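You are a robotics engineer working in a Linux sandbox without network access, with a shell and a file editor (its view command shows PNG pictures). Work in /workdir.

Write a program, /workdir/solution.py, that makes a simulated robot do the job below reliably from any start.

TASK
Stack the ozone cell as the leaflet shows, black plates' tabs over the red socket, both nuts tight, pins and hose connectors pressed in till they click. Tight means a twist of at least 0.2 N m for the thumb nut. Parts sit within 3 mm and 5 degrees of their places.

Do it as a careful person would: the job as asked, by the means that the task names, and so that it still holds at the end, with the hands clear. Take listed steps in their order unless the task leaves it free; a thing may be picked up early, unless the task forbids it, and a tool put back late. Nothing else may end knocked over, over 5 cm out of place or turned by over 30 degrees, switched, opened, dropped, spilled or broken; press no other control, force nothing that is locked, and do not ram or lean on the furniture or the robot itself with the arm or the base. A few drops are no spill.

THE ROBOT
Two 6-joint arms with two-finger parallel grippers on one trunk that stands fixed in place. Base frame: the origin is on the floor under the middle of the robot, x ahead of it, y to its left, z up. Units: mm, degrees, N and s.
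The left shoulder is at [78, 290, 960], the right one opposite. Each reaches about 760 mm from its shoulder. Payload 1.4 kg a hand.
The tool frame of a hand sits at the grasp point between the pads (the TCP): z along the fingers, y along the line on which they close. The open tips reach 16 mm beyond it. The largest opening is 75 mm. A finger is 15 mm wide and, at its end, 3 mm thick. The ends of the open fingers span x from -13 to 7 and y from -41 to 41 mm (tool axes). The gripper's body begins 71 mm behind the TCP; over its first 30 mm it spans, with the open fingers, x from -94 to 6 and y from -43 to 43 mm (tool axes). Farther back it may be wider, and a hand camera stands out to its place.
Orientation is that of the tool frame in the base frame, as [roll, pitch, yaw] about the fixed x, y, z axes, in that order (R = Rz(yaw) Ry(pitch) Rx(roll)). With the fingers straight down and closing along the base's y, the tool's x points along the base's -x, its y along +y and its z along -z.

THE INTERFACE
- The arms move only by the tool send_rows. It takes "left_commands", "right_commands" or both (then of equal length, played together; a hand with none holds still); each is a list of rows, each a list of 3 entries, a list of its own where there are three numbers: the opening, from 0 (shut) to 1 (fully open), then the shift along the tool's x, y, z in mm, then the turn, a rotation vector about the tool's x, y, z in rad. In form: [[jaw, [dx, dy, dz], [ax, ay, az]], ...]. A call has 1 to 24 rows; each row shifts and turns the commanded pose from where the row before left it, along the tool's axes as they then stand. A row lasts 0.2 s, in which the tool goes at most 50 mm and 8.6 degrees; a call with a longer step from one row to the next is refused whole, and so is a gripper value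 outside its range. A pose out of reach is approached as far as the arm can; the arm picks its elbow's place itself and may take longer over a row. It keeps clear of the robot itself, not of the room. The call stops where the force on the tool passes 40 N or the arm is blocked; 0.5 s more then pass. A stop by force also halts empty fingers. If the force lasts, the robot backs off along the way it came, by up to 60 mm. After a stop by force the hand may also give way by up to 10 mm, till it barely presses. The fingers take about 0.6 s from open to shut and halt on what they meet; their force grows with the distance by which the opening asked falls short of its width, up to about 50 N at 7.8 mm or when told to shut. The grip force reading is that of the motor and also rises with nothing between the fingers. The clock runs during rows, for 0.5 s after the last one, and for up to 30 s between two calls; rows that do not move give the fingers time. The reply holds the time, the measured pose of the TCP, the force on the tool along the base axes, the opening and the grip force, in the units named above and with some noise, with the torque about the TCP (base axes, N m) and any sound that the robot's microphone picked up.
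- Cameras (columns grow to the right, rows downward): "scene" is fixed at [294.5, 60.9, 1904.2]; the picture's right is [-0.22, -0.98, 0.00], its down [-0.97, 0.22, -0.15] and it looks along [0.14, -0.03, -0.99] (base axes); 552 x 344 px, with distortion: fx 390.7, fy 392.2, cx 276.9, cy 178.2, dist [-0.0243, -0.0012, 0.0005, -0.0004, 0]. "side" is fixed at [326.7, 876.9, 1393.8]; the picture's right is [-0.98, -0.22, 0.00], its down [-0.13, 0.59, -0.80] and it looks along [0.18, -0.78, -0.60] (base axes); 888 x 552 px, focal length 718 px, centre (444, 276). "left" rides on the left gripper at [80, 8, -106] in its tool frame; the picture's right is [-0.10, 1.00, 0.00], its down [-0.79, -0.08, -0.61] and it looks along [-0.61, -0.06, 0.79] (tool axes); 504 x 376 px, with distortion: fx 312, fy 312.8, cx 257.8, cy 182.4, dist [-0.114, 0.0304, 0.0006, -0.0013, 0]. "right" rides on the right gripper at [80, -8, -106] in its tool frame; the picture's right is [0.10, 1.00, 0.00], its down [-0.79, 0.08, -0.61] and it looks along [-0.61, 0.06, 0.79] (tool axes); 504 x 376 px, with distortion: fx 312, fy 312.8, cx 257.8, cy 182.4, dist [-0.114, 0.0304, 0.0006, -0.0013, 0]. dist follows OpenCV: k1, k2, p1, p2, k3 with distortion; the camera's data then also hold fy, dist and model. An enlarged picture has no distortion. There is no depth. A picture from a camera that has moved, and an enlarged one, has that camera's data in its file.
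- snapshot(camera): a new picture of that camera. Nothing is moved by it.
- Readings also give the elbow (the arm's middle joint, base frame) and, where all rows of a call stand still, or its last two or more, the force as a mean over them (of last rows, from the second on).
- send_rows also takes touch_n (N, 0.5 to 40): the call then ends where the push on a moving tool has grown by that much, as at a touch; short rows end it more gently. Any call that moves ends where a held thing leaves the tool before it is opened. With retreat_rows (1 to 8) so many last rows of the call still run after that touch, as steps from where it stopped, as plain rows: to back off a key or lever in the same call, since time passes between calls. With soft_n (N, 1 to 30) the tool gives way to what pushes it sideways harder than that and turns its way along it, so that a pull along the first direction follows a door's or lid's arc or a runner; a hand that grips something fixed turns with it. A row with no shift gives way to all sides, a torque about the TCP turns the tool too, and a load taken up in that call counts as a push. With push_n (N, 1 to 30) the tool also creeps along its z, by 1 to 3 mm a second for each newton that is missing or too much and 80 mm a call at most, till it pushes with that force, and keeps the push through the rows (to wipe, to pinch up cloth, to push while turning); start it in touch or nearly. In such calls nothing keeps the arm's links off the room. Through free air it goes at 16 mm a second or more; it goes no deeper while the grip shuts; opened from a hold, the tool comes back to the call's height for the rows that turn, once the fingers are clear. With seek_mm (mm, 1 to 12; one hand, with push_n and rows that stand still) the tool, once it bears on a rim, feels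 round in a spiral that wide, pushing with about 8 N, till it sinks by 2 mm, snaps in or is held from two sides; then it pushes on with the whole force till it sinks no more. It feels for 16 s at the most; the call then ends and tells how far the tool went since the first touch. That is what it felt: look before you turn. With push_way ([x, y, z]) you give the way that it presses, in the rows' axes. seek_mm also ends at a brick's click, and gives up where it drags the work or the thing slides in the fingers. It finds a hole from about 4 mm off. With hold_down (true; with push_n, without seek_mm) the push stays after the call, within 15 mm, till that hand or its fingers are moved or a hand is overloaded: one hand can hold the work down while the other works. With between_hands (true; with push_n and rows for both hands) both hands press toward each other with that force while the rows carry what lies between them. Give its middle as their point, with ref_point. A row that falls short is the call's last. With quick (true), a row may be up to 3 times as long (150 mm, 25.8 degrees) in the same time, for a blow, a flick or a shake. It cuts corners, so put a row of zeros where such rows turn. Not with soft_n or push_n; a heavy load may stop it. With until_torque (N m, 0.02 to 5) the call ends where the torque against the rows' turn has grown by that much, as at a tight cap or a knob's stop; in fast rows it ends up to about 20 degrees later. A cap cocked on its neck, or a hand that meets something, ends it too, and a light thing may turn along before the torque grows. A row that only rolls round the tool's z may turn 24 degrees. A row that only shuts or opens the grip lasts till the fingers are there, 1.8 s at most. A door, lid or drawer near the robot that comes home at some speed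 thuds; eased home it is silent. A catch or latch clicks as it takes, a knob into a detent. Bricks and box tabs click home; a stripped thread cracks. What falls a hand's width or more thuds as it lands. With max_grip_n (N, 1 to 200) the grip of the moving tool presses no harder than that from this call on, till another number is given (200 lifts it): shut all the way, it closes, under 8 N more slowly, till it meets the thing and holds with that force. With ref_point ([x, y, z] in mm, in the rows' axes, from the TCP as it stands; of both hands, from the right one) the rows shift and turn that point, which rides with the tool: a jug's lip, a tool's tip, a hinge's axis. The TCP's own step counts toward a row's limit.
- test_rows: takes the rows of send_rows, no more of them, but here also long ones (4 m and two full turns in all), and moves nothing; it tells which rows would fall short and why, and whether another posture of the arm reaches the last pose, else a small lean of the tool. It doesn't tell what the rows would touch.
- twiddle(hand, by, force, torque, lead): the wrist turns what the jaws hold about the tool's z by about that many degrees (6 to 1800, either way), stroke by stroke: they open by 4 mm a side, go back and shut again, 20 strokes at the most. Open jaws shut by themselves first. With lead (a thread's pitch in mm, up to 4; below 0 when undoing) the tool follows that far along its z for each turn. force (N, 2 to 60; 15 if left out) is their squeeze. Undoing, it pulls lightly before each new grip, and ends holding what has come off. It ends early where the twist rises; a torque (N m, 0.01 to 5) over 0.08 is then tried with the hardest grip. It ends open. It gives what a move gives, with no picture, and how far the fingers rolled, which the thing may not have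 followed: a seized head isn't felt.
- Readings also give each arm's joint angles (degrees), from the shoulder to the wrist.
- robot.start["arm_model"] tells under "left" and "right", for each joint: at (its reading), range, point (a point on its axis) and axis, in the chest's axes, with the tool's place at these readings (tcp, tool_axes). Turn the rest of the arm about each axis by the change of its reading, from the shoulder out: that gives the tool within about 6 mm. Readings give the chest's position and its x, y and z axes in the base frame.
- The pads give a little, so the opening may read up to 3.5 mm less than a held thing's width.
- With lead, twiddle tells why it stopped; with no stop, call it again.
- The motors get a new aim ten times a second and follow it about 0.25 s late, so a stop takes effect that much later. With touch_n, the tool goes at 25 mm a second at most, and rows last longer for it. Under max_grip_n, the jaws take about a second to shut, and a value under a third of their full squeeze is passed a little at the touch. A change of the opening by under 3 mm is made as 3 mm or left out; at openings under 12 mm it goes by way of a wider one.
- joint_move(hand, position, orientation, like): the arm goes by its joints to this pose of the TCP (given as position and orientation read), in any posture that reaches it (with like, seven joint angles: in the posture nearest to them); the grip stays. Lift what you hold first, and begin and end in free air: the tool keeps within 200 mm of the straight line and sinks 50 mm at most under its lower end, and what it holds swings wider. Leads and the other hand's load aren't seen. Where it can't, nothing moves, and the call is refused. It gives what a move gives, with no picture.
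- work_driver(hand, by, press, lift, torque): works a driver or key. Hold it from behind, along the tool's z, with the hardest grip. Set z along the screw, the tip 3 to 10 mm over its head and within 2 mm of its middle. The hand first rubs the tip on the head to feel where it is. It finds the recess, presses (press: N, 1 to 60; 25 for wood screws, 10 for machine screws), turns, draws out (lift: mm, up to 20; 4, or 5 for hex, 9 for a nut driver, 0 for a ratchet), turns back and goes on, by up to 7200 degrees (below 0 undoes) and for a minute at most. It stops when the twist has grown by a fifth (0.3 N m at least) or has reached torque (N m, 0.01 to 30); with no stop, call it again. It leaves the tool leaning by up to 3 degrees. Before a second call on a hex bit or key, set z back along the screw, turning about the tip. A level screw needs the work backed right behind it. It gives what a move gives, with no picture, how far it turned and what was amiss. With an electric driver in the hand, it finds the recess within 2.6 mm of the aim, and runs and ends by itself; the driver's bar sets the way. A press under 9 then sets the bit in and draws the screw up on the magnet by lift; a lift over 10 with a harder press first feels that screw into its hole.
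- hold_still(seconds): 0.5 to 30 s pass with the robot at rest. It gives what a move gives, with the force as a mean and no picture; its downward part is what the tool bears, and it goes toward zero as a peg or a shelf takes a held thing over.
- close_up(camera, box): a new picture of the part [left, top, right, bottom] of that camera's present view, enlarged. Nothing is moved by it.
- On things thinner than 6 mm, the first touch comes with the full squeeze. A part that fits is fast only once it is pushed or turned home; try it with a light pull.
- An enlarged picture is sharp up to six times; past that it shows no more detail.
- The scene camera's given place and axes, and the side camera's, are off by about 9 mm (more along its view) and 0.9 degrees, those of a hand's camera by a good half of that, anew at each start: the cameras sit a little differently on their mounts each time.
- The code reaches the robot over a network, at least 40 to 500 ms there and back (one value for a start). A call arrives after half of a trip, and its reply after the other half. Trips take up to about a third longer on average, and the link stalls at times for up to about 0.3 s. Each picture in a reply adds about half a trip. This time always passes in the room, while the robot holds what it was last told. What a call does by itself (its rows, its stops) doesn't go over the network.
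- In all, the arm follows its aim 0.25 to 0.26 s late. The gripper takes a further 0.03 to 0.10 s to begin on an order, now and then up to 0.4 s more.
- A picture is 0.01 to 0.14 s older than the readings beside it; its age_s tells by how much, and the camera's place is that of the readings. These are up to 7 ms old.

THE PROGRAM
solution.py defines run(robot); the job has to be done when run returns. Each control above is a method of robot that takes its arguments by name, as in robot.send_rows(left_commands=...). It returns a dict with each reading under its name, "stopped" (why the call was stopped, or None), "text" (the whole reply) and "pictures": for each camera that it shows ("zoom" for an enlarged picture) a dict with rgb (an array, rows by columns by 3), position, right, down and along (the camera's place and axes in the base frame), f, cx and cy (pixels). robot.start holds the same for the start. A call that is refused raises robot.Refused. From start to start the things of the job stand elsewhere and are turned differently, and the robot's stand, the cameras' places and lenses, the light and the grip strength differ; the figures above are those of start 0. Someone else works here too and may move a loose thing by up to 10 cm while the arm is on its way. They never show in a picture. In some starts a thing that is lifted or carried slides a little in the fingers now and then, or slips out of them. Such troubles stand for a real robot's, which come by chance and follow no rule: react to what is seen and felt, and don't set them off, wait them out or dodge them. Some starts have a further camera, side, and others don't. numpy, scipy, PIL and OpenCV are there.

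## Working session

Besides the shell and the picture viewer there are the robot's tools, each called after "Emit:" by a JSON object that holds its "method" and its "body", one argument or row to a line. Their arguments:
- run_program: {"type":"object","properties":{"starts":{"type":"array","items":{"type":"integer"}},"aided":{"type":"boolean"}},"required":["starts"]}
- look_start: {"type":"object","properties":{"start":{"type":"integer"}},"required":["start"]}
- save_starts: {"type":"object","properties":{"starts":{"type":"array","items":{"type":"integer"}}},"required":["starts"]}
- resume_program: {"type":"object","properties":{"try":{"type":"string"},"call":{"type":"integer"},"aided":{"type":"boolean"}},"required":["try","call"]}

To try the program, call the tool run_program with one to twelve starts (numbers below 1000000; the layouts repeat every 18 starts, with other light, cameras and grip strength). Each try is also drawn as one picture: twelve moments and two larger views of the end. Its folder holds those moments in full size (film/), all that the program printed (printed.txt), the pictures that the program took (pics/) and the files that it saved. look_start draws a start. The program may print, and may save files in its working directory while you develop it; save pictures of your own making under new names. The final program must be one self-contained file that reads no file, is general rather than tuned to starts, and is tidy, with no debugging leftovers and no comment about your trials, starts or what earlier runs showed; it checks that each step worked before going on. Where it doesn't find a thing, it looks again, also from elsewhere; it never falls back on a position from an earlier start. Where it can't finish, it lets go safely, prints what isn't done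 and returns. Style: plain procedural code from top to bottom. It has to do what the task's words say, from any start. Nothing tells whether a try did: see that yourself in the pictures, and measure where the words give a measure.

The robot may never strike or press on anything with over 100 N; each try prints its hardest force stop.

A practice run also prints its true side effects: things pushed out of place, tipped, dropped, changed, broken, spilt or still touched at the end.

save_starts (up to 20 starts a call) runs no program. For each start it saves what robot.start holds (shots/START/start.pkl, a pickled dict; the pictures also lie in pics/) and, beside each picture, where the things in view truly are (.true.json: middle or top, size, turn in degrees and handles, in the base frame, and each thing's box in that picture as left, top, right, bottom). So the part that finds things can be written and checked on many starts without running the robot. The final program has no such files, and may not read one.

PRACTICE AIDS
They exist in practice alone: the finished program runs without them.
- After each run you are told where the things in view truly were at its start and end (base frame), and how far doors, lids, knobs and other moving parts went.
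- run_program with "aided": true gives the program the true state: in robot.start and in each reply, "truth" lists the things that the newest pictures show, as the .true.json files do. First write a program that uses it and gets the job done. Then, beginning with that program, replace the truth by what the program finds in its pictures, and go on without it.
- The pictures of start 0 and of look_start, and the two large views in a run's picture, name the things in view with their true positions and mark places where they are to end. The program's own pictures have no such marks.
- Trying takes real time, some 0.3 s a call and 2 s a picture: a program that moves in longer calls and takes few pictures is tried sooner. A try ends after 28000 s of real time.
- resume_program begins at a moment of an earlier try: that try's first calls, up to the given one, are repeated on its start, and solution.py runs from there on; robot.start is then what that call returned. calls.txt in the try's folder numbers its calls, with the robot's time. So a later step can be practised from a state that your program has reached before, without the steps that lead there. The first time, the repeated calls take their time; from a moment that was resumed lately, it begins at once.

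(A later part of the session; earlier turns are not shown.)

```bash
cd /workdir && cat src/50_seeing.py
```

```text
# ---------------------------------------------------------------- keeping track of arms, cameras and things

# One Kalman filter holds the error of the overhead camera, each arm's fixed joint offsets, the part
# of them that changes with posture, its shoulder's shift, and each thing's pose (in base axes).
FIXED_SD = rad([1, 1.2, 1.5, 4, 3, 4])
DRIFT_SD = rad([0.2, 0.3, 0.3, 0.35, 0.35, 0.35])
PLAY_SD = rad([0.1, 0.05, 0.05, 0.06, 0.06, 0.1])
FIT_SD = np.r_[0.2, 0.2, 0.4, rad([0.25, 0.2, 0.12])]
RESTING = np.r_[0.4, rad([0.3, 0.3])]
OCCLUDERS = [[[7, 0, 17.5], [-10, 0, 17.5], [8.5, 3.5, 16], [-10, 3.5, 16], [9, 7.5, -14], [9, 0, -14],
              [-29, 0, -14], [-29, 7.5, -14]],
             [[9, 7.5, -14], [9, 0, -14], [-29, 0, -14], [-29, 7.5, -14], [9, 27, -56], [9, 0, -56],
              [-60, 0, -56], [-60, 27, -56]],
             [[9, 27, -56], [9, 0, -56], [-60, 0, -56], [-60, 27, -56], [9, 40, -75], [-95, 40, -69],
              [-95, 0, -69], [9, 0, -75]]]


def new_slot(sd):
    slot = len(S['x'])
    S['x'], S['P'] = np.r_[S['x'], np.zeros(len(sd))], np.pad(S['P'], (0, len(sd)))
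    S['P'][slot:, slot:] = np.diag(np.square(sd))
    return slot


def set_pose(thing, T, shift, turn=5.0, resting=RESTING):
    """Start afresh with a thing's pose, known to within shift mm and turn degrees."""
    i = slice(thing['slot'], thing['slot'] + 6)
    S['P'][i, :] = S['P'][:, i] = 0
    S['P'][i, i] = np.diag(np.square(np.r_[shift, shift, resting, rad(turn)]))
    thing['T'] = T


def add_thing(kind, T, shift, turn=5.0):
    thing = {'kind': kind, 'shape': SHAPE[kind], 'slot': new_slot(np.ones(6)), 'state': 'loose'}
    set_pose(thing, T, shift, turn)
    THINGS.append(thing)
    return thing


def things(*kinds, state=None):
    return [t for t in THINGS if t['kind'] in kinds and state in (None, t['state'])]


def moved_by(T, x):
    return pose(rotm(x[3:]) @ T[:3, :3], T[:3, 3] + x[:3])


def loosen(thing, sd):
    """A thing may have moved by about this much; a held one in the tool's axes, about the TCP."""
    i = slice(thing['slot'], thing['slot'] + 6)
    S['P'][i, i] += np.diag(np.square(sd))


def unsettle(shift, turn):
    """The base may have slid by about so many mm and degrees, with all that is on it."""
    base = things('base')[0]
    J = np.zeros((len(S['x']), 3))
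    for t in [base] + [t for t in THINGS if t['state'] == 'set']:
        J[t['slot'] + np.array([0, 1, 5]), [0, 1, 2]] = 1
        J[t['slot']:t['slot'] + 3, 2] = np.cross(UP, (t['T'] - base['T'])[:3, 3])
    S['P'] += J @ np.diag(np.square([shift, shift, rad(turn)])) @ J.T


def tool_motion(hand, q):
    """The tool's true pose, and its motion per unit of each state."""
    J, slot = np.zeros((6, len(S['x']))), ARM[hand]['slot']
    J[:, slot:slot + 15] = np.c_[np.tile(jacobian(hand, q + offsets(hand)), 2), np.eye(6, 3)]
    return true_pose(hand, q), J


def carried(J, arm):
    """The same motions, as seen at a point that lies so far from theirs."""
    return np.r_[J[:3] + np.cross(J[3:].T, arm).T, J[3:]]


def camera_of(pic):
    """The camera's true pose, and its motion per unit of each state."""
    if 'hand' not in pic:
        return moved_by(given_pose(pic), S['x'][:6]), np.eye(6, len(S['x']))
    T, J = tool_motion(pic['hand'], pic['q'])
    C = T @ ARM[pic['hand']]['mount']
    return C, carried(J, (C - T)[:3, 3])


def motion_of(thing):
    """A thing's motion per unit of each state; brings a held thing's pose up to date."""
    if thing['state'] != 'held':
        return np.eye(6, len(S['x']), thing['slot'])
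    T, J = tool_motion(thing['hand'], read_joints(thing['hand']))
    J[:, thing['slot']:thing['slot'] + 6] = np.kron(np.eye(2), T[:3, :3])
    thing['T'] = T @ thing['grip']
    return carried(J, (thing['T'] - T)[:3, 3])


def expected(pic, thing):
    """A thing's pose in the camera, and how it changes (along its own axes) with the states."""
    own, (C, J) = motion_of(thing), camera_of(pic)
    return inv(C) @ thing['T'], np.kron(np.eye(2), thing['T'][:3, :3].T) @ (own - carried(J, (thing['T'] - C)[:3, 3]))


def fit_spread(thing, T):
    """Errors of a fit that its edges don't show; a small thing's distance is the least sure."""
    sight = np.r_[inv(T)[:3, 3], 0, 0, 0] * (0.002 if thing['kind'] in ('base', *FLAT) else 0.008)
    return np.diag(FIT_SD ** 2) + np.outer(sight, sight)


def correct(dx):
    S['x'] = S['x'] + dx
    for t in THINGS:
        step = dx[t['slot']:t['slot'] + 6]
        if t['state'] == 'held':
            t['grip'] = pose(rotm(step[3:]), step[:3]) @ t['grip']
        else:
            t['T'] = moved_by(t['T'], step)


def absorb(pic, thing, seen, H):
    """Correct all states by a thing's pose as fitted in a picture, with information H."""
    H = np.linalg.solve(np.eye(6) + H @ fit_spread(thing, seen), H)
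    dx = np.zeros(len(S['x']))
    for _ in range(3):
        T, J = expected(pic, thing)
        K = S['P'] @ J.T @ np.linalg.solve(np.eye(6) + H @ J @ S['P'] @ J.T, H)
        step = K @ (twist(inv(T) @ seen) + J @ dx) - dx
        correct(step)
        dx += step
    P = S['P'] - K @ J @ S['P']
    S['P'] = (P + P.T) / 2


def absorb_touch(thing, z):
    """Correct all states by knowing that a held thing rests so high over the base."""
    base = things('base')[0]
    J = motion_of(thing)[2] - motion_of(base)[2]
    miss = z - (inv(base['T']) @ thing['T'])[2, 3]
    if abs(miss) < 3:
        K = S['P'] @ J / (J @ S['P'] @ J + 0.4 ** 2)
        correct(K * miss)
        S['P'] -= np.outer(K, J @ S['P'])


def age(hand, q):
    """Let the changing part of an arm's offsets fade with the way it has gone since its last picture."""
    arm = ARM[hand]
    way = norm(q - arm['seen at'])
    keep = np.exp(-way / rad(40))
    i = slice(arm['slot'] + 6, arm['slot'] + 12)
    S['x'][i] *= keep
    S['P'][i, :] *= keep
    S['P'][:, i] *= keep
    S['P'][i, i] += np.diag((1 - keep ** 2) * DRIFT_SD ** 2 + min(1.0, way / rad(0.5)) * PLAY_SD ** 2)
    arm['seen at'] = q


def photo(hand, centre=None, span=None):
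    """A picture from a hand; with a centre, enlarged to about span mm round that point."""
    arm = ARM[hand]
    if centre is None:
        pic = call_camera('snapshot', camera=hand)
    else:
        c = apply(inv(tool(hand) @ arm['mount']), centre)
        h, w = arm['lens']['rgb'].shape[:2]
        half = np.array([w, h]) / 2 * np.clip(span * arm['lens']['f'] / max(c[2], 30) / h, 0.25, 0.9)
        mid = np.clip(pixels(arm['lens'], c), half, [w, h] - half)
        pic = call_camera('close_up', camera=hand, box=[int(v) for v in np.r_[mid - half, mid + half]])
    pic.update(hand=hand, q=read_joints(hand))
    for each in SIDE:
        age(each, read_joints(each))
    back = inv(arm['mount'])
    for side in (-1, 1):
        for corners in OCCLUDERS:
            c = apply(back, finger(corners, side, width(hand)))
            c[:, 2] = np.maximum(c[:, 2], 15)
            hull = cv2.convexHull(pixels(pic, c).clip(-3000, 3000).round().astype(np.int32))
            cv2.fillConvexPoly(pic['free'], hull, 0)
    body = pixels(pic, apply(back, [[x, y, z] for x, z in ((10, -66), (-95, -66), (10, -95)) for y in (-60, 0, 60)]))
    cv2.fillConvexPoly(pic['free'], cv2.convexHull(body.clip(-3000, 3000).round().astype(np.int32)), 0)
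    pic['free'] = cv2.erode(pic['free'], np.ones((5, 5), np.uint8))
    return pic


def call_camera(name, **arguments):
    pictures = getattr(S['robot'], name)(**arguments)['pictures']
    return prepared(pictures['zoom' if name == 'close_up' else arguments['camera']])


def set_screens(pic, but):
    """Note which other things may hide edges in this picture."""
    back = inv(camera_of(pic)[0])
    for t in THINGS:
        motion_of(t)
    pic['screens'] = [(t['shape'], back @ t['T']) for t in THINGS
                      if t is not but and t['state'] != 'lost' and norm((t['T'] - but['T'])[:2, 3]) < 200]
    if 'hand' in pic:
        other = OTHER[pic['hand']]
        w = width(other) / 2
        boxes = [box(*x, *sorted([side * w, side * (w + t)]), *z) for side in (-1, 1)
                 for x, t, z in (((-14, 8), 4, (5, 17)), ((-27, 9), 7, (-14, 5)), ((-60, 9), 25, (-70, -14)))]
        pic['screens'].append((boxes + [box(-94, 6, -45, 45, -200, -70), box(0, 110, -25, 25, -135, -90)], back @ tool(other)))


def observe(pic, thing, least=0.55, start=None):
    """Find a resting thing near where it is expected and correct the states; gives the share of edges found."""
    set_screens(pic, thing)
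    T0, J = expected(pic, thing)
    spread = J @ S['P'] @ J.T + fit_spread(thing, T0)
    sd = np.sqrt(np.diag(spread))
    T = T0 if start is None else start
    if start is None and sd[:2].max() * pic['f'] / norm(T0[:3, 3]) > 2.5:
        T = search(pic, thing['shape'], T0, min(3 * sd[:2].max(), 35), 2 * int(min(1.5 * deg(sd[5]), 6)))[0]
    T, share, count, H = fit(pic, thing['shape'], T, np.linalg.inv(spread), T0=T0)
    miss = twist(inv(T0) @ T)
    S['last fit'] = (T, share, count, miss @ np.linalg.solve(spread, miss))
    if count < 20 or share < least or miss @ np.linalg.solve(spread, miss) > 50:
        return 0.0
    absorb(pic, thing, T, H / 2)
    return share


def in_view(pic, thing):
    set_screens(pic, thing)
    T = expected(pic, thing)[0]
    return norm(T[:3, 3]) < 420 and len(edge_points(pic, thing['shape'], T)[0]) > (60 if thing['kind'] in FLAT else 22)


def observe_all(pic, but=None):
    """Correct the states by all resting things in a picture, the large ones first; gives those that were found."""
    top = sorted(things(*FLAT, state='set'), key=lambda t: t['T'][2, 3])[-2:]
    resting = things(*FLAT, state='loose') + top + things('base') + things('nut', 'bush', state='loose')
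    return [t for t in resting if t is not but and in_view(pic, t) and observe(pic, t, 0.7)]


def get_bearings(pic):
    """With the arm's errors still unknown, find all large things in view as one shape. True where that worked."""
    group = [t for t in things('base', *FLAT, state='loose') if in_view(pic, t)]
    if not group:
        return False
    lead = max(group, key=lambda t: len(edge_points(pic, t['shape'], expected(pic, t)[0])[0]))
    shape = [('part', t['shape'], inv(lead['T']) @ t['T']) for t in group]
    pic['screens'] = []
    T = search(pic, shape, expected(pic, lead)[0], 40, 12, blur=3)[0]
    T = fit(pic, shape, T, [20, 20, 20, 0.1, 0.1, 0.1], spans=(10, 8, 6, 4, 3, 2))[0]
    return observe(pic, lead, 0.7, start=T) > 0


def begin(robot):
    S.clear(), ARM.clear(), THINGS.clear()
    S.update(robot=robot, reply=robot.start, x=np.zeros(0), P=np.zeros((0, 0)))
    new_slot(np.r_[8, 8, 12, rad([0.8, 0.8, 0.8])])
    for hand, side in SIDE.items():
        lens = robot.start['pictures'][hand]
        q = read_joints(hand)
        mount = pose((inv(reading(hand)) @ given_pose(lens))[:3, :3], [80, 8 * side, -106.5])
        slot = new_slot(np.r_[FIXED_SD, DRIFT_SD, 6, 6, 6])
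        # The readings are nearly true in position at a working pose, so the shift mostly undoes the offsets there.
        mix = np.eye(len(S['x']))
        mix[slot + 12:, slot:slot + 6] = -jacobian(hand, rad([0, 35, 90, 55, 0, 0]))[:3]
        S['P'] = mix @ S['P'] @ mix.T
        ARM[hand] = {'slot': slot, 'seen at': q, 'jaw': 1.0, 'held': None, 'trim': np.zeros(6),
                     'lens': lens, 'mount': fit_mount(prepared(lens), mount, width(hand))[0]}
        resync(hand)
```

```bash
cd /workdir && cat src/55_survey.py
```

```text
# ---------------------------------------------------------------- finding things with the overhead camera

NEEDED = {'base': 1, 'gasket': 5, 'black plate': 2, 'grey plate': 2, 'end plate': 1, 'bush': 2, 'nut': 2,
          'red pin': 1, 'black pin': 1, 'connector': 2}
FURNITURE = {'rack': 2, 'small rack': 1, 'holder': 1}
CELL, CORNER, CELLS = 1.5, np.array([-80.0, -800.0]), (680, 1160)
MAP_Z = 757.0


def level_grid(z, every=1):
    x, y = np.mgrid[:CELLS[0]:every, :CELLS[1]:every] * CELL + CORNER[:, None, None]
    return np.stack([x, y, np.full(x.shape, z)], -1)


def largest_hull(mask, narrowest):
    mask = cv2.morphologyEx(mask.astype(np.uint8), cv2.MORPH_OPEN, np.ones((narrowest, narrowest)))
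    _, labels, stats, _ = cv2.connectedComponentsWithStats(mask)
    largest = (labels == 1 + stats[1:, 4].argmax()).astype(np.uint8)
    return cv2.fillConvexPoly(largest, cv2.convexHull(cv2.findNonZero(largest)), 1) > 0


def overhead_tiles():
    """Enlarged overhead pictures that together show the table as far as the arms reach."""
    wide = call_camera('snapshot', camera='scene')
    P = level_grid(TABLE, 6)
    uv = pixels(wide, apply(inv(camera_of(wide)[0]), P))
    c = sample(cv2.GaussianBlur(wide['rgb'], (0, 0), 1), uv).astype(float)
    bluish = (c[..., 2] > 0.9 * c[..., 1]) & (c[..., 2] > 0.98 * c[..., 0]) & (c[..., 1] > 45)
    mat = largest_hull(bluish, 3)
    near = np.minimum(*[norm(P[..., :2] - shoulder(h)[:2], axis=-1) for h in SIDE]) < 770
    U, whole = uv[mat & near], np.array(wide['rgb'].shape[1::-1])
    low, high = np.maximum(U.min(0) - 5, 0), np.minimum(U.max(0) + 5, whole)
    size = whole * 1.25 * wide['f'] / (wide['position'][2] - TABLE)
    count = np.ceil((high - low - 0.15 * size) / (0.85 * size)).astype(int).clip(1)
    corners = [np.maximum([u, v], 0) for u in np.linspace(low[0], high[0] - size[0], count[0])
               for v in np.linspace(low[1], high[1] - size[1], count[1])]
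    return [call_camera('close_up', camera='scene', box=[int(v) for v in np.r_[c, np.minimum(c + size, whole)]])
            for c in corners if ((U > c) & (U < c + size)).all(1).sum() > 30]


def inset(pic, P):
    """Pixels of points in an overhead picture, and how far they lie inside its border."""
    uv = pixels(pic, apply(inv(camera_of(pic)[0]), P))
    return uv, np.minimum(uv, np.array(pic['rgb'].shape[1::-1]) - 1 - uv).min(-1)


def like_mat(colour):
    return (np.abs(np.log(colour[..., :2] / colour[..., 2:])) < [0.17, 0.13]).all(-1)


def table_map(tiles):
    """The tiles as one picture of the table from straight above, with the mat's colour as one."""
    P = level_grid(MAP_Z)
    total, weight = np.zeros(P.shape), np.zeros(CELLS)
    for pic in tiles:
        uv, inside = inset(pic, P)
        total += inside.clip(0, 20)[..., None] * sample(pic['rgb'], uv)
        weight += inside.clip(0, 20)
    image = total / np.maximum(weight, 1e-6)[..., None] + 4
    image /= np.median(image[(weight > 0) & (image[..., 2] > image[..., 0])], axis=0)
    image[~largest_hull(like_mat(image) & (weight > 0), 7) | (weight == 0)] = 1
    return image.astype(np.float32)


def cells_of(P):
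    """Column and row in the map at which points show."""
    eye = S['eye']
    P = eye + (P - eye) * ((MAP_Z - eye[2]) / (P[..., 2:] - eye[2]))
    return ((P[..., :2] - CORNER) / CELL)[..., ::-1]


def place_of(cell, z):
    P = np.r_[np.array(cell[::-1]) * CELL + CORNER, MAP_Z]
    return S['eye'] + (P - S['eye']) * (z - S['eye'][2]) / (MAP_Z - S['eye'][2])


def colour_at(image, T, points):
    return np.median(sample(image, cells_of(apply(T, points))[None])[0], axis=0)


def paint(mask, T, x0, x1, y0, y1, value=1):
    corners = cells_of(apply(T, [[x0, y0, 0], [x1, y0, 0], [x1, y1, 0], [x0, y1, 0]]))
    cv2.fillConvexPoly(mask, corners.round().astype(np.int32), value)


def strips(image):
    """Places and turns of all outlines as large as a gasket or plate."""
    shade = cv2.GaussianBlur(np.log(image), (0, 0), 0.8)
    gx, gy = (cv2.Sobel(shade, cv2.CV_32F, *d, scale=1 / 8) for d in ((1, 0), (0, 1)))
    xx, xy, yy = (gx * gx).sum(2), (gx * gy).sum(2), (gy * gy).sum(2)
    best, turn = np.zeros(CELLS, np.float32), np.zeros(CELLS)
    for a in rad(np.arange(0, 180, 3)):
        u, v = np.array([np.sin(a), np.cos(a)]), np.array([np.cos(a), -np.sin(a)])
        across, along = (np.sqrt(np.abs(xx * n[0] ** 2 + 2 * xy * n[0] * n[1] + yy * n[1] ** 2)) for n in (v, u))
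        sides = []
        for edge, way, out, half, off in ((across - along, u, v, 72, 26), (along - across, v, u, 24, 75)):
            kernel = np.zeros((101, 101), np.float32)
            cv2.line(kernel, *[tuple(int(c) for c in (50 + k * way * half / CELL).round()) for k in (-1, 1)], 1)
            edge = cv2.dilate(edge.clip(0) / (edge.clip(0) + 0.04), np.ones((2, 2))).astype(np.float32)
            run_of_edge = cv2.filter2D(edge, -1, kernel / kernel.sum())
            sides += [cv2.warpAffine(run_of_edge, np.c_[np.eye(2), k * out * off / CELL - 0.5], CELLS[::-1])
                      for k in (-1, 1)]
        score = np.abs(sides[0] * sides[1]) ** 0.5 * np.abs(sides[2] * sides[3]) ** 0.25
        turn[score > best] = a
        best = np.maximum(best, score)
    found = []
    while len(found) < 25 and best.max() > 0.25:
        row, column = np.unravel_index(best.argmax(), CELLS)
        found.append(((column, row), turn[row, column]))
        paint(best, pose(rz(turn[row, column]), place_of((column, row), MAP_Z)), -60, 60, -20, 20, 0)
    return found


def kind_of_strip(image, cell, turn):
    """What such an outline is, by its colours, and its pose; None where it is none of the parts."""
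    T = pose(rz(turn), place_of(cell, MAP_Z))
    rim = [[x, y, 0] for x in (-66, -50, -24, 0, 24, 50, 66) for y in (-20, 20)]
    body = colour_at(image, T, rim)
    if np.median(np.abs(np.log(sample(image, cells_of(apply(T, rim))[None])[0] / body))) > 0.08:
        return None
    if body[0] > 1.85 * body[1]:
        return 'gasket', T
    if not 1.03 < body[0] / body[2] < 1.65:
        return None
    if all(colour_at(image, T, circle(x, 0, 6, 0, 3)[0]).mean() < 0.78 * body.mean() for x in (-PORT_X, PORT_X)):
        return 'end plate', pose(rz(turn), place_of(cell, TABLE + 12) - UP * 12)
    tab = [[x, y, 0] for x in (80, 85, 90, 104) for y in (-8, 8)]
    unlike = [np.abs(np.log(colour_at(image, T @ pose(rz(k)), tab) / body)).max() for k in (0, np.pi)]
    if min(unlike) < 0.2:
        return 'black plate' if body[1] < 0.75 else 'grey plate', T @ pose(rz(np.pi * np.argmin(unlike)))
    ways = [pose(rz(turn + k), place_of(cell, TABLE + FEET + BED_Z) - UP * BED_Z) for k in (0, np.pi)]
    sockets = [colour_at(image, B, circle(SOCKET_X, 0, 6.5, SOCKET_Z, 3)[0]) for B in ways]
    redness = [c[0] / c[1] for c in sockets]
    return ('base', ways[int(np.argmax(redness))]) if max(redness) > 1.6 and body[1] > 1.1 else None


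def round_about(image, cell, radius):
    return sample(image, cell + circle(0, 0, 1, 0, 0.5)[0][None, :, :2] * radius / CELL)[0]


def stands_out(shade, cell, radius):
    """By how much a round patch exceeds what lies round it, on most sides."""
    return float(np.percentile(round_about(shade, cell, radius - 3) - round_about(shade, cell, radius + 5), 35))


def holes(shade):
    """Middles of all small dark spots."""
    depth = np.min([cv2.warpAffine(shade, np.c_[np.eye(2), heading(a)[:2] * 5.7 / CELL], CELLS[::-1])
                    for a in np.arange(8) * np.pi / 4], axis=0) - shade
    depth[:20] = depth[-20:] = depth[:, :20] = depth[:, -20:] = 0
    return np.argwhere((depth > 0.2) & (depth == cv2.dilate(depth, np.ones((9, 9)))))[:, ::-1]


def blobs(mask, narrowest):
    """Middle, turn, length and breadth (mm) of each patch that is at least so narrow."""
    disc = cv2.getStructuringElement(cv2.MORPH_ELLIPSE, (int(narrowest / CELL) | 1,) * 2)
    mask = cv2.morphologyEx(mask.astype(np.uint8), cv2.MORPH_OPEN, disc)
    found = []
    for contour in cv2.findContours(mask, cv2.RETR_EXTERNAL, cv2.CHAIN_APPROX_NONE)[0]:
        middle, (a, b), angle = cv2.minAreaRect(contour)
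        found.append((middle, rad(90 - angle if a > b else -angle), (max(a, b) + 1) * CELL, (min(a, b) + 1) * CELL))
    return found


def filled(mask, gap):
    disc = cv2.getStructuringElement(cv2.MORPH_ELLIPSE, (int(gap / CELL) | 1,) * 2)
    return cv2.morphologyEx(mask.astype(np.uint8), cv2.MORPH_CLOSE, disc)


def find_large(image, taken):
    """The base, the flat parts, the racks and the pins' holder; marks where they lie."""
    red, green, blue = image.transpose(2, 0, 1)
    wood = ((red > 1.65 * blue) & (red > 1.15 * green)).astype(np.uint8)
    found = []
    for kind, T in filter(None, (kind_of_strip(image, *strip) for strip in strips(image))):
        if all(norm((T - U)[:2, 3]) > 45 for _, U in found):
            found.append((kind, T))
            paint(taken, T, *((-122, 122, -52, 52) if kind == 'base' else (-77, 77, -28, 28)))
            paint(taken, T, 0, 111 if kind in ('black plate', 'grey plate') else 0, -14, 14)
    plain_wood = wood * (red < 1.8 * green)
    wood[cv2.dilate(taken, np.ones((3, 3))) > 0] = 0
    for i, (kind, T) in enumerate(found):
        if kind in FLAT[:3]:
            beside = np.zeros(CELLS, np.uint8)
            paint(beside, T, -60, 60, -42, 42)
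            if (plain_wood * beside).sum() * CELL ** 2 > 350:
                paint(wood, T, -59, 59, -37, 37)
            else:
                found[i] = kind, pose(T[:3, :3], place_of(cells_of(T[:3, 3]), TABLE))
    for middle, turn, length, breadth in blobs(filled(wood, 13), 31):
        if 140 < length < 240 and breadth < 68:
            found.append(('holder', pose(rz(turn), place_of(middle, TABLE + 25) - UP * 25)))
            paint(taken, raised(found[-1][1], 25), -102, 102, -26, 26)
        elif 100 < length < 140 and 50 < breadth < 95:
            found.append(('small rack', pose(rz(turn), place_of(middle, MAP_Z) - UP * 17)))
        elif 270 < length < 360 and 100 < breadth < 145:
            found.append(('rack', pose(rz(turn + np.pi / 2), place_of(middle, MAP_Z) - UP * 17)))
    return found


def find_small(image, taken, holders):
    """Connectors, pins, nuts and bushes, the likeliest first."""
    red, green, blue = cv2.GaussianBlur(image, (0, 0), 0.7).transpose(2, 0, 1)
    found = []
    bright_blue = filled(blue > 1.6 * red, 5)
    for middle, turn, length, breadth in blobs(bright_blue, 5):
        if 30 < length < 60 and 11 < breadth < 25:
            ways = [pose(rz(a) @ ry(np.pi / 2), place_of(middle, TABLE + 8) - 23.5 * heading(a)) for a in (turn, turn + np.pi)]
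            barb = [[0, y, z] for y in np.arange(-9, 9.1) for z in np.arange(34.0, 45)]
            bulk = [sample(bright_blue * 100, cells_of(apply(T, barb))[None]).mean() for T in ways]
            found.append((length / 47, 'connector', ways[int(np.argmax(bulk))]))
    for kind, mask, shade in (('red pin', red > 2.1 * green, np.log(red / green)),
                              ('black pin', (green < 0.7) & (red < 1.7 * blue), -np.log(green))):
        for H in holders:
            heads = apply(H, [[x, y, 77] for x in np.arange(-105, 106, 1.5) for y in np.arange(-12, 13, 1.5)])
            scores = [stands_out(shade, c, 8) * mask[int(c[1]), int(c[0])] for c in cells_of(heads)]
            found.append((max(scores), kind, pose(p=heads[np.argmax(scores)] - UP * 71)))
    for cell in holes(np.log(image.mean(2))):
        rim, clear = round_about(image, cell, 6.2), like_mat(round_about(image, cell, 19)).mean()
        colour, hole = np.median(rim, axis=0), image[cell[1], cell[0]].mean()
        if taken[cell[1], cell[0]] or clear < 0.35 or np.log(rim / colour).std(0).max() > 0.3:
            continue
        if colour[1] > 1.35 * colour[2] and colour[0] < 1.8 * colour[1]:
            found.append((stands_out(np.log(green / blue), cell, 13), 'nut', flat(*place_of(cell, TABLE + 16)[:2], TABLE)))
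        elif 1.04 < colour[0] / colour[2] < 1.6 and hole < 0.7 * colour.mean():
            found.append((stands_out(np.log(red / blue / green), cell, 9), 'bush', flat(*place_of(cell, TABLE + 10)[:2], TABLE)))
    return [(kind, T) for score, kind, T in sorted(found, key=lambda f: -f[0]) if score > 0.15]


def easel_outline(image, taken, B):
    """Outline of the leaflet's easel in the base's axes: what is large, no mat and behind the base."""
    behind = np.zeros(CELLS, np.uint8)
    paint(behind, B, -500, 500, -700, -150)
    mask = cv2.morphologyEx(filled(~like_mat(image), 12) * behind * (taken == 0), cv2.MORPH_OPEN, np.ones((31, 31)))
    if not mask.any():
        return np.array([[-250, -200, 0], [250, -200, 0], [250, -500, 0], [-250, -500, 0]])
    corners = cv2.convexHull(cv2.findNonZero(largest_hull(mask, 1).astype(np.uint8)))[:, 0]
    return apply(inv(B), [place_of(cell, TABLE) for cell in corners])


def end_for_end(T):
    return T @ pose(rx(np.pi), (0, 0, 47.5))


def middle_of(kind, T):
    return apply(T, [0, 0, {'connector': 23, 'red pin': 41, 'black pin': 41}.get(kind, 0)])


def refined(tiles, kind, T):
    """Fit a find's shape in the tile that shows it best: share of edges, tile, pose in that camera, information."""
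    pic = max(tiles, key=lambda tile: inset(tile, middle_of(kind, T))[1])
    back = inv(camera_of(pic)[0])
    if kind not in FLAT + ('base', 'bush', 'nut'):
        return 1.0, pic, back @ T, np.diag(1 / np.square([1.5, 1.5, 1.5, 0.04, 0.04, 0.02]))
    prior = [3, 3, 0.5, 0.005, 0.005, 0.03]
    U, share, _, H = fit(pic, SHAPE[kind], back @ T, prior, spans=(3, 2, 1.5, 1.5))
    return share, pic, U, H + np.diag(0.3 / np.square(prior))


def survey(swing=110):
    """Look at the whole table from above; take up what is new, and what is no longer where it was."""
    for hand in SIDE:
        park(hand, swing)
    tiles = overhead_tiles()
    S['eye'] = camera_of(tiles[0])[0][:3, 3]
    image, taken = table_map(tiles), np.zeros(CELLS, np.uint8)
    found = find_large(image, taken)
    found += find_small(image, taken, [T for kind, T in found if kind == 'holder'])
    built = [t['T'] for t in THINGS if t['kind'] == 'base']
    for kind, count in dict(NEEDED, **FURNITURE).items():
        rated = [(*refined(tiles, kind, T), T) for k, T in found if k == kind]
        known = [t for t in THINGS if t['kind'] == kind and t['state'] in ('loose', 'lost')]
        used = []
        new = []
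        for share, pic, U, H, T in sorted(rated, key=lambda r: -r[0]):
            p = middle_of(kind, T)
            on_base = kind != 'base' and any((np.abs(apply(inv(B), p))[:2] < [110, 30]).all() for B in built)
            if share < 0.35 or on_base or any(norm(p - other) < 15 for other in used):
                continue
            used.append(p)
            same = [t for t in known if t['state'] == 'loose' and norm((middle_of(kind, t['T']) - p)[:2]) < 12]
            if same:
                known = [t for t in known if t is not same[0]]
            else:
                new.append((pic, U, H, T))
        room = count - sum(t['kind'] == kind for t in THINGS)
        for pic, U, H, T in new[:len(known) + room]:
            if len(known):
                thing = known.pop(int(np.argmin([norm((t['T'] - T)[:2, 3]) for t in known])))
            else:
                thing = add_thing(kind, T, 1)
            set_pose(thing, T, 40, 10, np.r_[6, rad([8, 8])] if kind == 'connector' else RESTING)
            thing.update(state='loose', checked=False)
            absorb(pic, thing, U, H / 4)
    if things('base') and 'easel' not in S:
        S['easel'] = easel_outline(image, taken, things('base')[0]['T'])
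```

```bash
cd /workdir && cat src/60_planning.py
```

```text
# ---------------------------------------------------------------- room for the hand

def solid_points(s, step=None):
    """The corners of a box or rod; with a step, points all over it."""
    if s[0] == 'box':
        axes = [np.linspace(a, b, 2 + (int((b - a) / step) if step else 0)) for a, b in zip(s[1], s[2])]
        P = np.array(np.meshgrid(*axes)).reshape(3, -1).T
        return P[((P == s[1]) | (P == s[2])).any(1)]
    if s[0] == 'rod':
        heights = np.linspace(s[4], s[5], 2 + (int((s[5] - s[4]) / step) if step else 0))
        return np.concatenate([circle(*s[1:4], z, step or 8)[0] for z in heights])
    return np.zeros((0, 3))


def points_of(shape, step=10):
    return np.concatenate([solid_points(s, step) for s in shape])


def map_cells(P):
    return (P[..., :2] - CORNER) / CELL


def height_maps(but=None):
    """Height of whatever stands on the table, four times over, widened more and more."""
    heights = np.full(CELLS, TABLE, np.float32)
    if 'easel' in S:
        B = things('base')[0]['T']
        inside = cv2.fillConvexPoly(np.zeros(CELLS, np.uint8), map_cells(apply(B, S['easel']))[:, ::-1].astype(np.int32), 1)
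        behind = S['easel'][:, 1].max() - apply(inv(B), level_grid(TABLE)[inside > 0])[:, 1]
        heights[inside > 0] = TABLE + 8 + 1.3 * behind
    solids = [apply(t['T'], solid_points(s)) for t in THINGS if t is not but and t['state'] in ('loose', 'set')
              for s in t['shape'] if s[0] in ('box', 'rod')]
    for P in sorted(solids, key=lambda P: P[:, 2].max()):
        cv2.fillConvexPoly(heights, cv2.convexHull(map_cells(P)[:, ::-1].round().astype(np.int32)), float(P[:, 2].max()))
    return np.array([cv2.dilate(heights, cv2.getStructuringElement(cv2.MORPH_ELLIPSE, (n, n))) for n in (3, 7, 11, 19)])


def height_under(maps, level, P):
    cells = map_cells(P).round().astype(int)
    return maps[level, cells[..., 0].clip(0, CELLS[0] - 1), cells[..., 1].clip(0, CELLS[1] - 1)]


# A finger in slices: z, its rear x and its thickness.
SLICES = [(16.5, -8.7, 2.5), (8, -14, 3.5), (0, -19, 4.5), (-7, -23, 5.5), (-14, -27, 6.5), (-23, -32, 11),
          (-32, -38, 15), (-42, -48, 19), (-52, -66, 24), (-62, -90, 25)]


def hand_points(hand, opening, shut=None):
    """Points over the hand, in the tool's axes, and which of them are fingertips."""
    F = np.array([[x, t, z] for z, rear, thick in SLICES for t in (0, thick)
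                  for x in np.linspace(rear, 7, 2 + int((7 - rear) / 11))])
    fingers = [finger(F, side, opening) for side in (-1, 1)]
    if shut is not None:
        fingers += [finger(F[F[:, 2] > -10], side, shut) for side in (-1, 1)]
    y = 8 * SIDE[hand]
    P = np.concatenate(fingers + [points_of([box(-94, 6, -43, 43, -101, -71), box(72, 108, y - 15, y + 15, -133, -96),
                                             box(0, 72, -5, 5, -130, -120), rod(-44, 36, -200, -110)], 14)])
    return P, P[:, 2] > -20


def headroom(maps, Ts, P, tips):
    """How far points could sink from each pose: keeping just clear, and keeping well clear."""
    W = P @ Ts[:, :3, :3].transpose(0, 2, 1) + Ts[:, None, :3, 3]
    return [(W[..., 2] - height_under(maps, np.where(tips, *levels), W) - np.where(tips, 0, above)).min(1)
            for levels, above in (((0, 2), 4), ((1, 3), 10))]


def strain(hand, Ts):
    """What it costs the arm to take these poses; infinite where it cannot with some play left."""
    q = true_joints(hand, Ts)
    spare = deg(np.minimum(q - JOINT_LOW, JOINT_HIGH - q))
    spare[..., 2] = np.minimum(deg(q[..., 2]) - 30, spare[..., 2])
    cost = (np.maximum([12, 12, 22, 12, 14, 14] - spare, 0) ** 2 / 6).sum(-1)
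    cost = cost + np.maximum(240 - norm((Ts[..., :3, 3] - shoulder(hand))[..., :2], axis=-1), 0)
    return np.where(spare.min(-1) > 5, cost, np.inf)


# ---------------------------------------------------------------- ways to hold the parts

PAD = np.array([[6, 0, 16], [-8.7, 0, 16.8], [-42, 0, -40], [8, 0, -40]])


def pad_point(lean, height):
    """The middle of a leaning pad, so high over its lowest corner."""
    P = PAD @ ry(-lean).T
    level = P[:, 2].max() - height
    cuts = [a + (b - a) * (level - a[2]) / (b[2] - a[2]) for a, b in zip(P, np.roll(P, 1, 0))
            if (a[2] - level) * (b[2] - level) < 0]
    return ry(lean) @ np.mean(cuts, axis=0)


def grip(at, turn, lean, cant, across, height, cost, gap=6.5, frame=np.eye(4), pad=None):
    """A grip across a part: the fingers touch it at the point at, so high over their tips.

    With a positive lean the camera's side of the hand is the lower one. Angles are in degrees.
    """
    R = rz(rad(turn)) @ rx(rad(cant)) @ np.diag([-1.0, 1.0, -1.0]) @ ry(rad(-lean))
    pad = pad_point(rad(lean), height + across / 2 * np.tan(rad(abs(cant)))) if pad is None else pad
    G = pose(R, at - R @ pad)
    lowest = min(apply(G, finger(PAD[:2], side, across))[:, 2].min() for side in (-1, 1))
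    return {'G': frame @ G, 'across': across, 'opening': across + 2 * gap, 'below': max(-lowest, 0), 'cost': cost}


def grips_for(kind):
    leans, out = range(-35, 46, 5), []
    if kind in FLAT[1:3]:
        out += [grip([x, 0, 1], turn, lean, cant, 52, 6, abs(lean) / 2 + abs(x - 6) / 4 + 3 * abs(cant))
                for turn in (0, 180) for lean in leans for x in (-36, -18, 0, 18, 36) for cant in (-5, 0, 5)]
        out += [grip([0, 0, 1], turn, lean, 0, 52, 0.7, 60 + 4 * abs(lean - 3)) for turn in (0, 180) for lean in range(-15, 16, 5)]
    if kind == 'gasket':
        out += [grip([x, y, 2.5], 0, lean, cant, 10, height, abs(lean) / 2 + abs(x) / 4 + 3 * abs(cant) + 15 * (height < 3))
                for x in (-24, -12, 0, 12, 24) for y in (-21, 21) for lean in leans for cant in (-5, 0, 5)
                for height in (2.2, 6.5)]
        out += [grip([x, 0, 2.5], 90, lean, cant, 29, height, 40 + abs(lean) / 2 + 2 * abs(cant) + 15 * (height < 3), 5)
                for x in (-60.5, 60.5) for lean in leans for cant in (-10, -5, 0, 5, 10) for height in (2.2, 6.5)]
    if kind == 'end plate':
        out += [grip([x, 0, 6], 0, lean, cant, 52, 5.7, abs(lean) / 2 + abs(x) / 4 + 4 * abs(cant))
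                for lean in leans for x in (-36, -18, 0, 18, 36) for cant in (-5, 0, 5)]
        out += [grip([0, 0, 15.5], 90, lean, 0, 58, 3.2, 40 + abs(lean) / 2) for lean in leans]
    for gap, extra in ((7, 0), (4, 15)):
        if kind == 'bush':
            out += [grip([0, 0, 6], 0, lean, 0, 18, 5.5, abs(lean) / 2 + extra, gap) for lean in leans]
        if kind == 'nut':
            out += [grip([0, 0, 11], 0, lean, 0, 26, 8, abs(lean) / 2 + extra, gap) for lean in leans]
        if kind.endswith('pin'):
            out += [grip([0, 0, 72], 0, lean, 0, 15, 0, abs(lean) / 2 + extra, gap, pad=np.array([-2, 0, 6]))
                    for lean in range(-75, 76, 5)]
        if kind == 'connector':
            lying = pose(ry(-np.pi / 2), (0, 0, 24))
            out += [grip([0, 0, 0], turn, lean, 0, 16, height, abs(lean) / 3 + extra + 6 * (6.7 - height), gap, lying)
                    for turn in (0, 180) for lean in leans for height in (6.7, 4.5, 3)]
    return out


def turns_of(kind):
    """The turns about its z axis that leave a part the same."""
    count = {'gasket': 2, 'end plate': 2, 'black plate': 1, 'grey plate': 1}.get(kind, 24)
    return np.array([pose(rz(2 * np.pi * k / count)) for k in range(count)])


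def rate(hand, kind, grips, spot, maps, taking):
    """For each grip: the cost of taking the part from a spot or leaving it there, the best grip pose, and the drop."""
    G = turns_of(kind)[None] @ np.array([g['G'] for g in grips])[:, None]
    Ts = spot['T'] @ G
    slope = deg(np.arcsin(np.abs(Ts[..., 2, 1]).clip(0, 1)))
    cost = strain(hand, Ts) + (0 if kind in FLAT else np.where(slope < 32, slope, np.inf))
    Ts[..., 2, 3] += spot['rise']
    cost = np.maximum(cost, strain(hand, Ts))
    Ts[..., 2, 3] -= spot['rise']
    drop = np.zeros(cost.shape)
    sizes = np.array([(g['opening'], g['across']) for g in grips])
    for size in np.unique(sizes, axis=0):
        m = (sizes == size).all(1)[:, None] & np.isfinite(cost)
        if m.any():
            narrow, wide = headroom(maps, Ts[m], *hand_points(hand, *size))
            drop[m] = np.maximum(-narrow, 0)
            cost[m] += np.clip(-wide - drop[m], 0, 8) * 2
    if not taking and spot['solid']:
        drop = np.maximum(drop, np.array([g['below'] for g in grips])[:, None])
    cost = np.where(drop <= (0.8 if taking else spot['slack']), cost + 1.5 * np.maximum(drop - 6, 0), np.inf)
    i, j = np.arange(len(grips)), cost.argmin(1)
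    return cost[i, j], G[i, j], drop[i, j]


# ---------------------------------------------------------------- planning how a part gets to its place

RELAY_COST = 70.0


def spot_at(T, rise=15.0, slack=10.0, solid=False, cost=0.0):
    """A place for a part: how far it is lifted off, how far it may drop onto it, and whether that has a full floor."""
    return {'T': T, 'rise': rise, 'slack': slack, 'solid': solid, 'cost': cost}


def spare_spots(thing, maps):
    """Free places where a part can be laid down to be taken anew."""
    kind, spots = thing['kind'], []
    P = points_of(thing['shape'], 8)
    if kind in FLAT[:3]:
        for rack in things('rack', 'small rack'):
            for y in np.arange(-124.5, 125, 41.5) if rack['kind'] == 'rack' else [0]:
                spots += [spot_at(rack['T'] @ flat(0, y, 17, turn), cost=0) for turn in (0, np.pi)[:1 + (kind != 'gasket')]]
    if kind.endswith('pin'):
        return [spot_at(thing['home'], 40)]
    else:
        corners = np.concatenate([apply(t['T'], points_of(t['shape'], 200)) for t in THINGS if t['state'] != 'held'])
        table = cv2.convexHull(corners[:, :2].astype(np.float32))
        lie = pose(ry(np.pi / 2), (-21.5, 0, 8)) if kind == 'connector' else np.eye(4)
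        turns = rad(np.arange(0, {'bush': 1, 'nut': 1, 'gasket': 180, 'end plate': 180}.get(kind, 360), 30))
        B = things('base')[0]['T']
        for x in range(-360, 361, 45):
            for y in range(-160, 241, 40):
                p = apply(B, [x, y, 0])
                if cv2.pointPolygonTest(table, (float(p[0]), float(p[1])), True) > 15:
                    spots += [spot_at(flat(p[0], p[1], TABLE, yaw_of(B) + turn) @ lie, cost=10) for turn in turns]
    return [s for s in spots if height_under(maps, 3, apply(s['T'], P)).max() < apply(s['T'], P)[:, 2].min() + 1.5]


def reachable(hand, spot):
    return 150 < reach_to(hand, spot['T'][:3, 3]) < 780


def plan(thing, goal, T=None, least=0, most=2):
    """The cheapest way to bring a part to the goal, laying it down on the way if need be: cost and first move."""
    kind, maps = thing['kind'], height_maps(thing)
    if ('grips', kind) not in S:
        S['grips', kind] = grips_for(kind)
    grips = S['grips', kind]
    own = np.array([g['cost'] for g in grips])
    start = spot_at(thing['T'] if T is None else T, 40 if kind.endswith('pin') else 12)

    def rated(spot, taking, among):
        cost, G, drop = np.full((2, len(grips)), np.inf), np.zeros((2, len(grips), 4, 4)), np.zeros((2, len(grips)))
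        for k, hand in enumerate(SIDE):
            i = np.flatnonzero(among[k])
            if len(i) and reachable(hand, spot):
                cost[k, i], G[k, i], drop[k, i] = rate(hand, kind, [grips[n] for n in i], spot, maps, taking)
        return cost, G, drop

    def move(spot, there, after):
        total = take[0] + there[0] + own + spot['cost'] + after
        k, i = np.unravel_index(total.argmin(), total.shape)
        return total[k, i], {'hand': list(SIDE)[k], 'grip': dict(grips[i], G=take[1][k, i]), 'spot': spot,
                             'turned': there[1][k, i], 'drop': there[2][k, i], 'final': spot is goal}

    def cheapest(cost, count):
        return np.isfinite(cost) & (cost <= np.sort(cost, axis=1)[:, [min(count, len(grips) - 1)]])

    everything = np.ones((2, len(grips)), bool)
    take, leave = rated(start, True, everything), rated(goal, False, everything)
    best = move(goal, leave, 0.0 if least == 0 else np.inf)
    if best[0] < RELAY_COST + 30 or most == 0 or np.isinf(take[0]).all() or np.isinf(leave[0]).all():
        return best
    spots = spare_spots(thing, maps)
    first = [rated(s, False, cheapest(take[0] + own, 80)) for s in spots]
    last = np.array([(rated(s, True, cheapest(leave[0] + own, 80))[0] + leave[0] + own).min() for s in spots])
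    best = min([best] + [move(s, there, RELAY_COST + rest) for s, there, rest in zip(spots, first, last)], key=lambda m: m[0])
    if np.isfinite(best[0]) or most == 1:
        return best
    ends = [n for n in np.argsort(last)[:30] if np.isfinite(last[n])]
    onward = np.min([rated(spots[n], False, everything)[0] + last[n] for n in ends] + [own * everything + np.inf], axis=0)
    costs = [move(s, there, 0.0)[0] for s, there in zip(spots, first)]
    return min([best] + [move(spots[n], first[n], 2 * RELAY_COST + (rated(spots[n], True, everything)[0] + own + onward).min())
                         for n in np.argsort(costs)[:60]], key=lambda m: m[0])


def plan_drag(thing, way, distance):
    """How fingertips hook behind a flat part to draw it so far along the level direction way: cost and move."""
    T, best = thing['T'], (np.inf, None)
    P = points_of(thing['shape'], 8)
    around, without = height_maps(), height_maps(thing)
    if any((height_under(without, 1, apply(T, P) + way * d) > T[2, 3] + 1.5).any() for d in np.arange(10, distance + 9, 8)):
        return best
    edge = apply(T, [6 * (thing['kind'] in FLAT[1:3]), 0, 0]) - way * 26
    yaw = np.arctan2(-way[1], -way[0])
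    for hand in SIDE:
        styles = [(lean, 0, 0, opening) for lean in range(0, 46, 5) for opening in (66, 40)]
        styles += [(lean, aside, roll, 0) for lean in range(30, 66, 5) for aside in (-30, -15, 0, 15, 30) for roll in (-90, 90)]
        for lean, aside, roll, opening in styles:
            R = downward(yaw + rad(aside + roll), rad(lean), yaw + rad(aside))
            points, tips = hand_points(hand, opening)
            low = points[tips] @ R.T
            floor = low[:, 2].min()
            deep = min(6.0, T[2, 3] - TABLE - 0.9)
            touching = low[low[:, 2] < floor + deep + P[:, 2].max() + 2]
            start = pose(R, edge - way * (8 + (touching @ way).max()) - UP * (floor + deep))
            poses = np.array([shifted(start, way * d) for d in np.linspace(0, distance + 8, 8)])
            cost = strain(hand, poses).max() + lean / 2 + 40 * (opening == 0) + 10 * (opening < 50) + abs(aside)
            if cost < best[0] and headroom(without, poses, points, tips)[0].min() > -0.5 \
                    and headroom(around, poses[:1], points, tips)[0].min() > -0.5:
                best = (cost, {'hand': hand, 'hook': inv(T) @ start, 'opening': opening, 'shift': way * distance})
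    return best


def best_move(thing, goal):
    """As plan, but a flat part that lies too far out may be drawn nearer first."""
    best = plan(thing, goal, most=1)
    if best[0] > 60 and thing['kind'] in FLAT:
        T = thing['T']
        rack = [r for r in things('rack') if (np.abs((inv(r['T']) @ T)[:2, 3]) < [40, 170]).all() and T[2, 3] > TABLE + 10]
        way = rack[0]['T'][:3, 1] if rack else T[:3, 1]
        way = way * np.sign(way @ (np.array([60, 0, 0]) - T[:3, 3]))
        if rack or T[2, 3] < TABLE + 5:
            for distance in (42, 83, 125, 166, 249):
                if rack and abs(apply(inv(rack[0]['T']), T[:3, 3] + way * distance)[1]) > 135:
                    break
                cost, move = plan_drag(thing, way, distance)
                if cost + 40 < best[0]:
                    total = cost + 40 + distance / 10 + plan(thing, goal, shifted(T, way * distance), most=1)[0]
                    best = min(best, (total, move), key=lambda m: m[0])
    return best if np.isfinite(best[0]) else plan(thing, goal)


def goal_of(kind, slot=0, level=0.0):
    """Where a part is to end: slot is +1 on the red socket's side and -1 on the other."""
    B = things('base')[0]['T']
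    if kind in FLAT:
        return spot_at(B @ flat(0, 0, level, np.pi * (kind == 'grey plate')), STUD_Z + 10 - level, min(32, 69 - level), True)
    if kind == 'bush':
        return spot_at(B @ flat(slot * STUD_X, 0, level), STUD_Z + 10 - level, 10)
    if kind == 'nut':
        return spot_at(B @ flat(slot * STUD_X, 0, 82), 26, 0.5)
    if kind == 'connector':
        return spot_at(B @ flat(slot * PORT_X, 0, level + 6 - 6), 16, 0.5)
    return spot_at(B @ flat(slot * SOCKET_X, 0, SOCKET_Z - 4), 42, 0.5)
```

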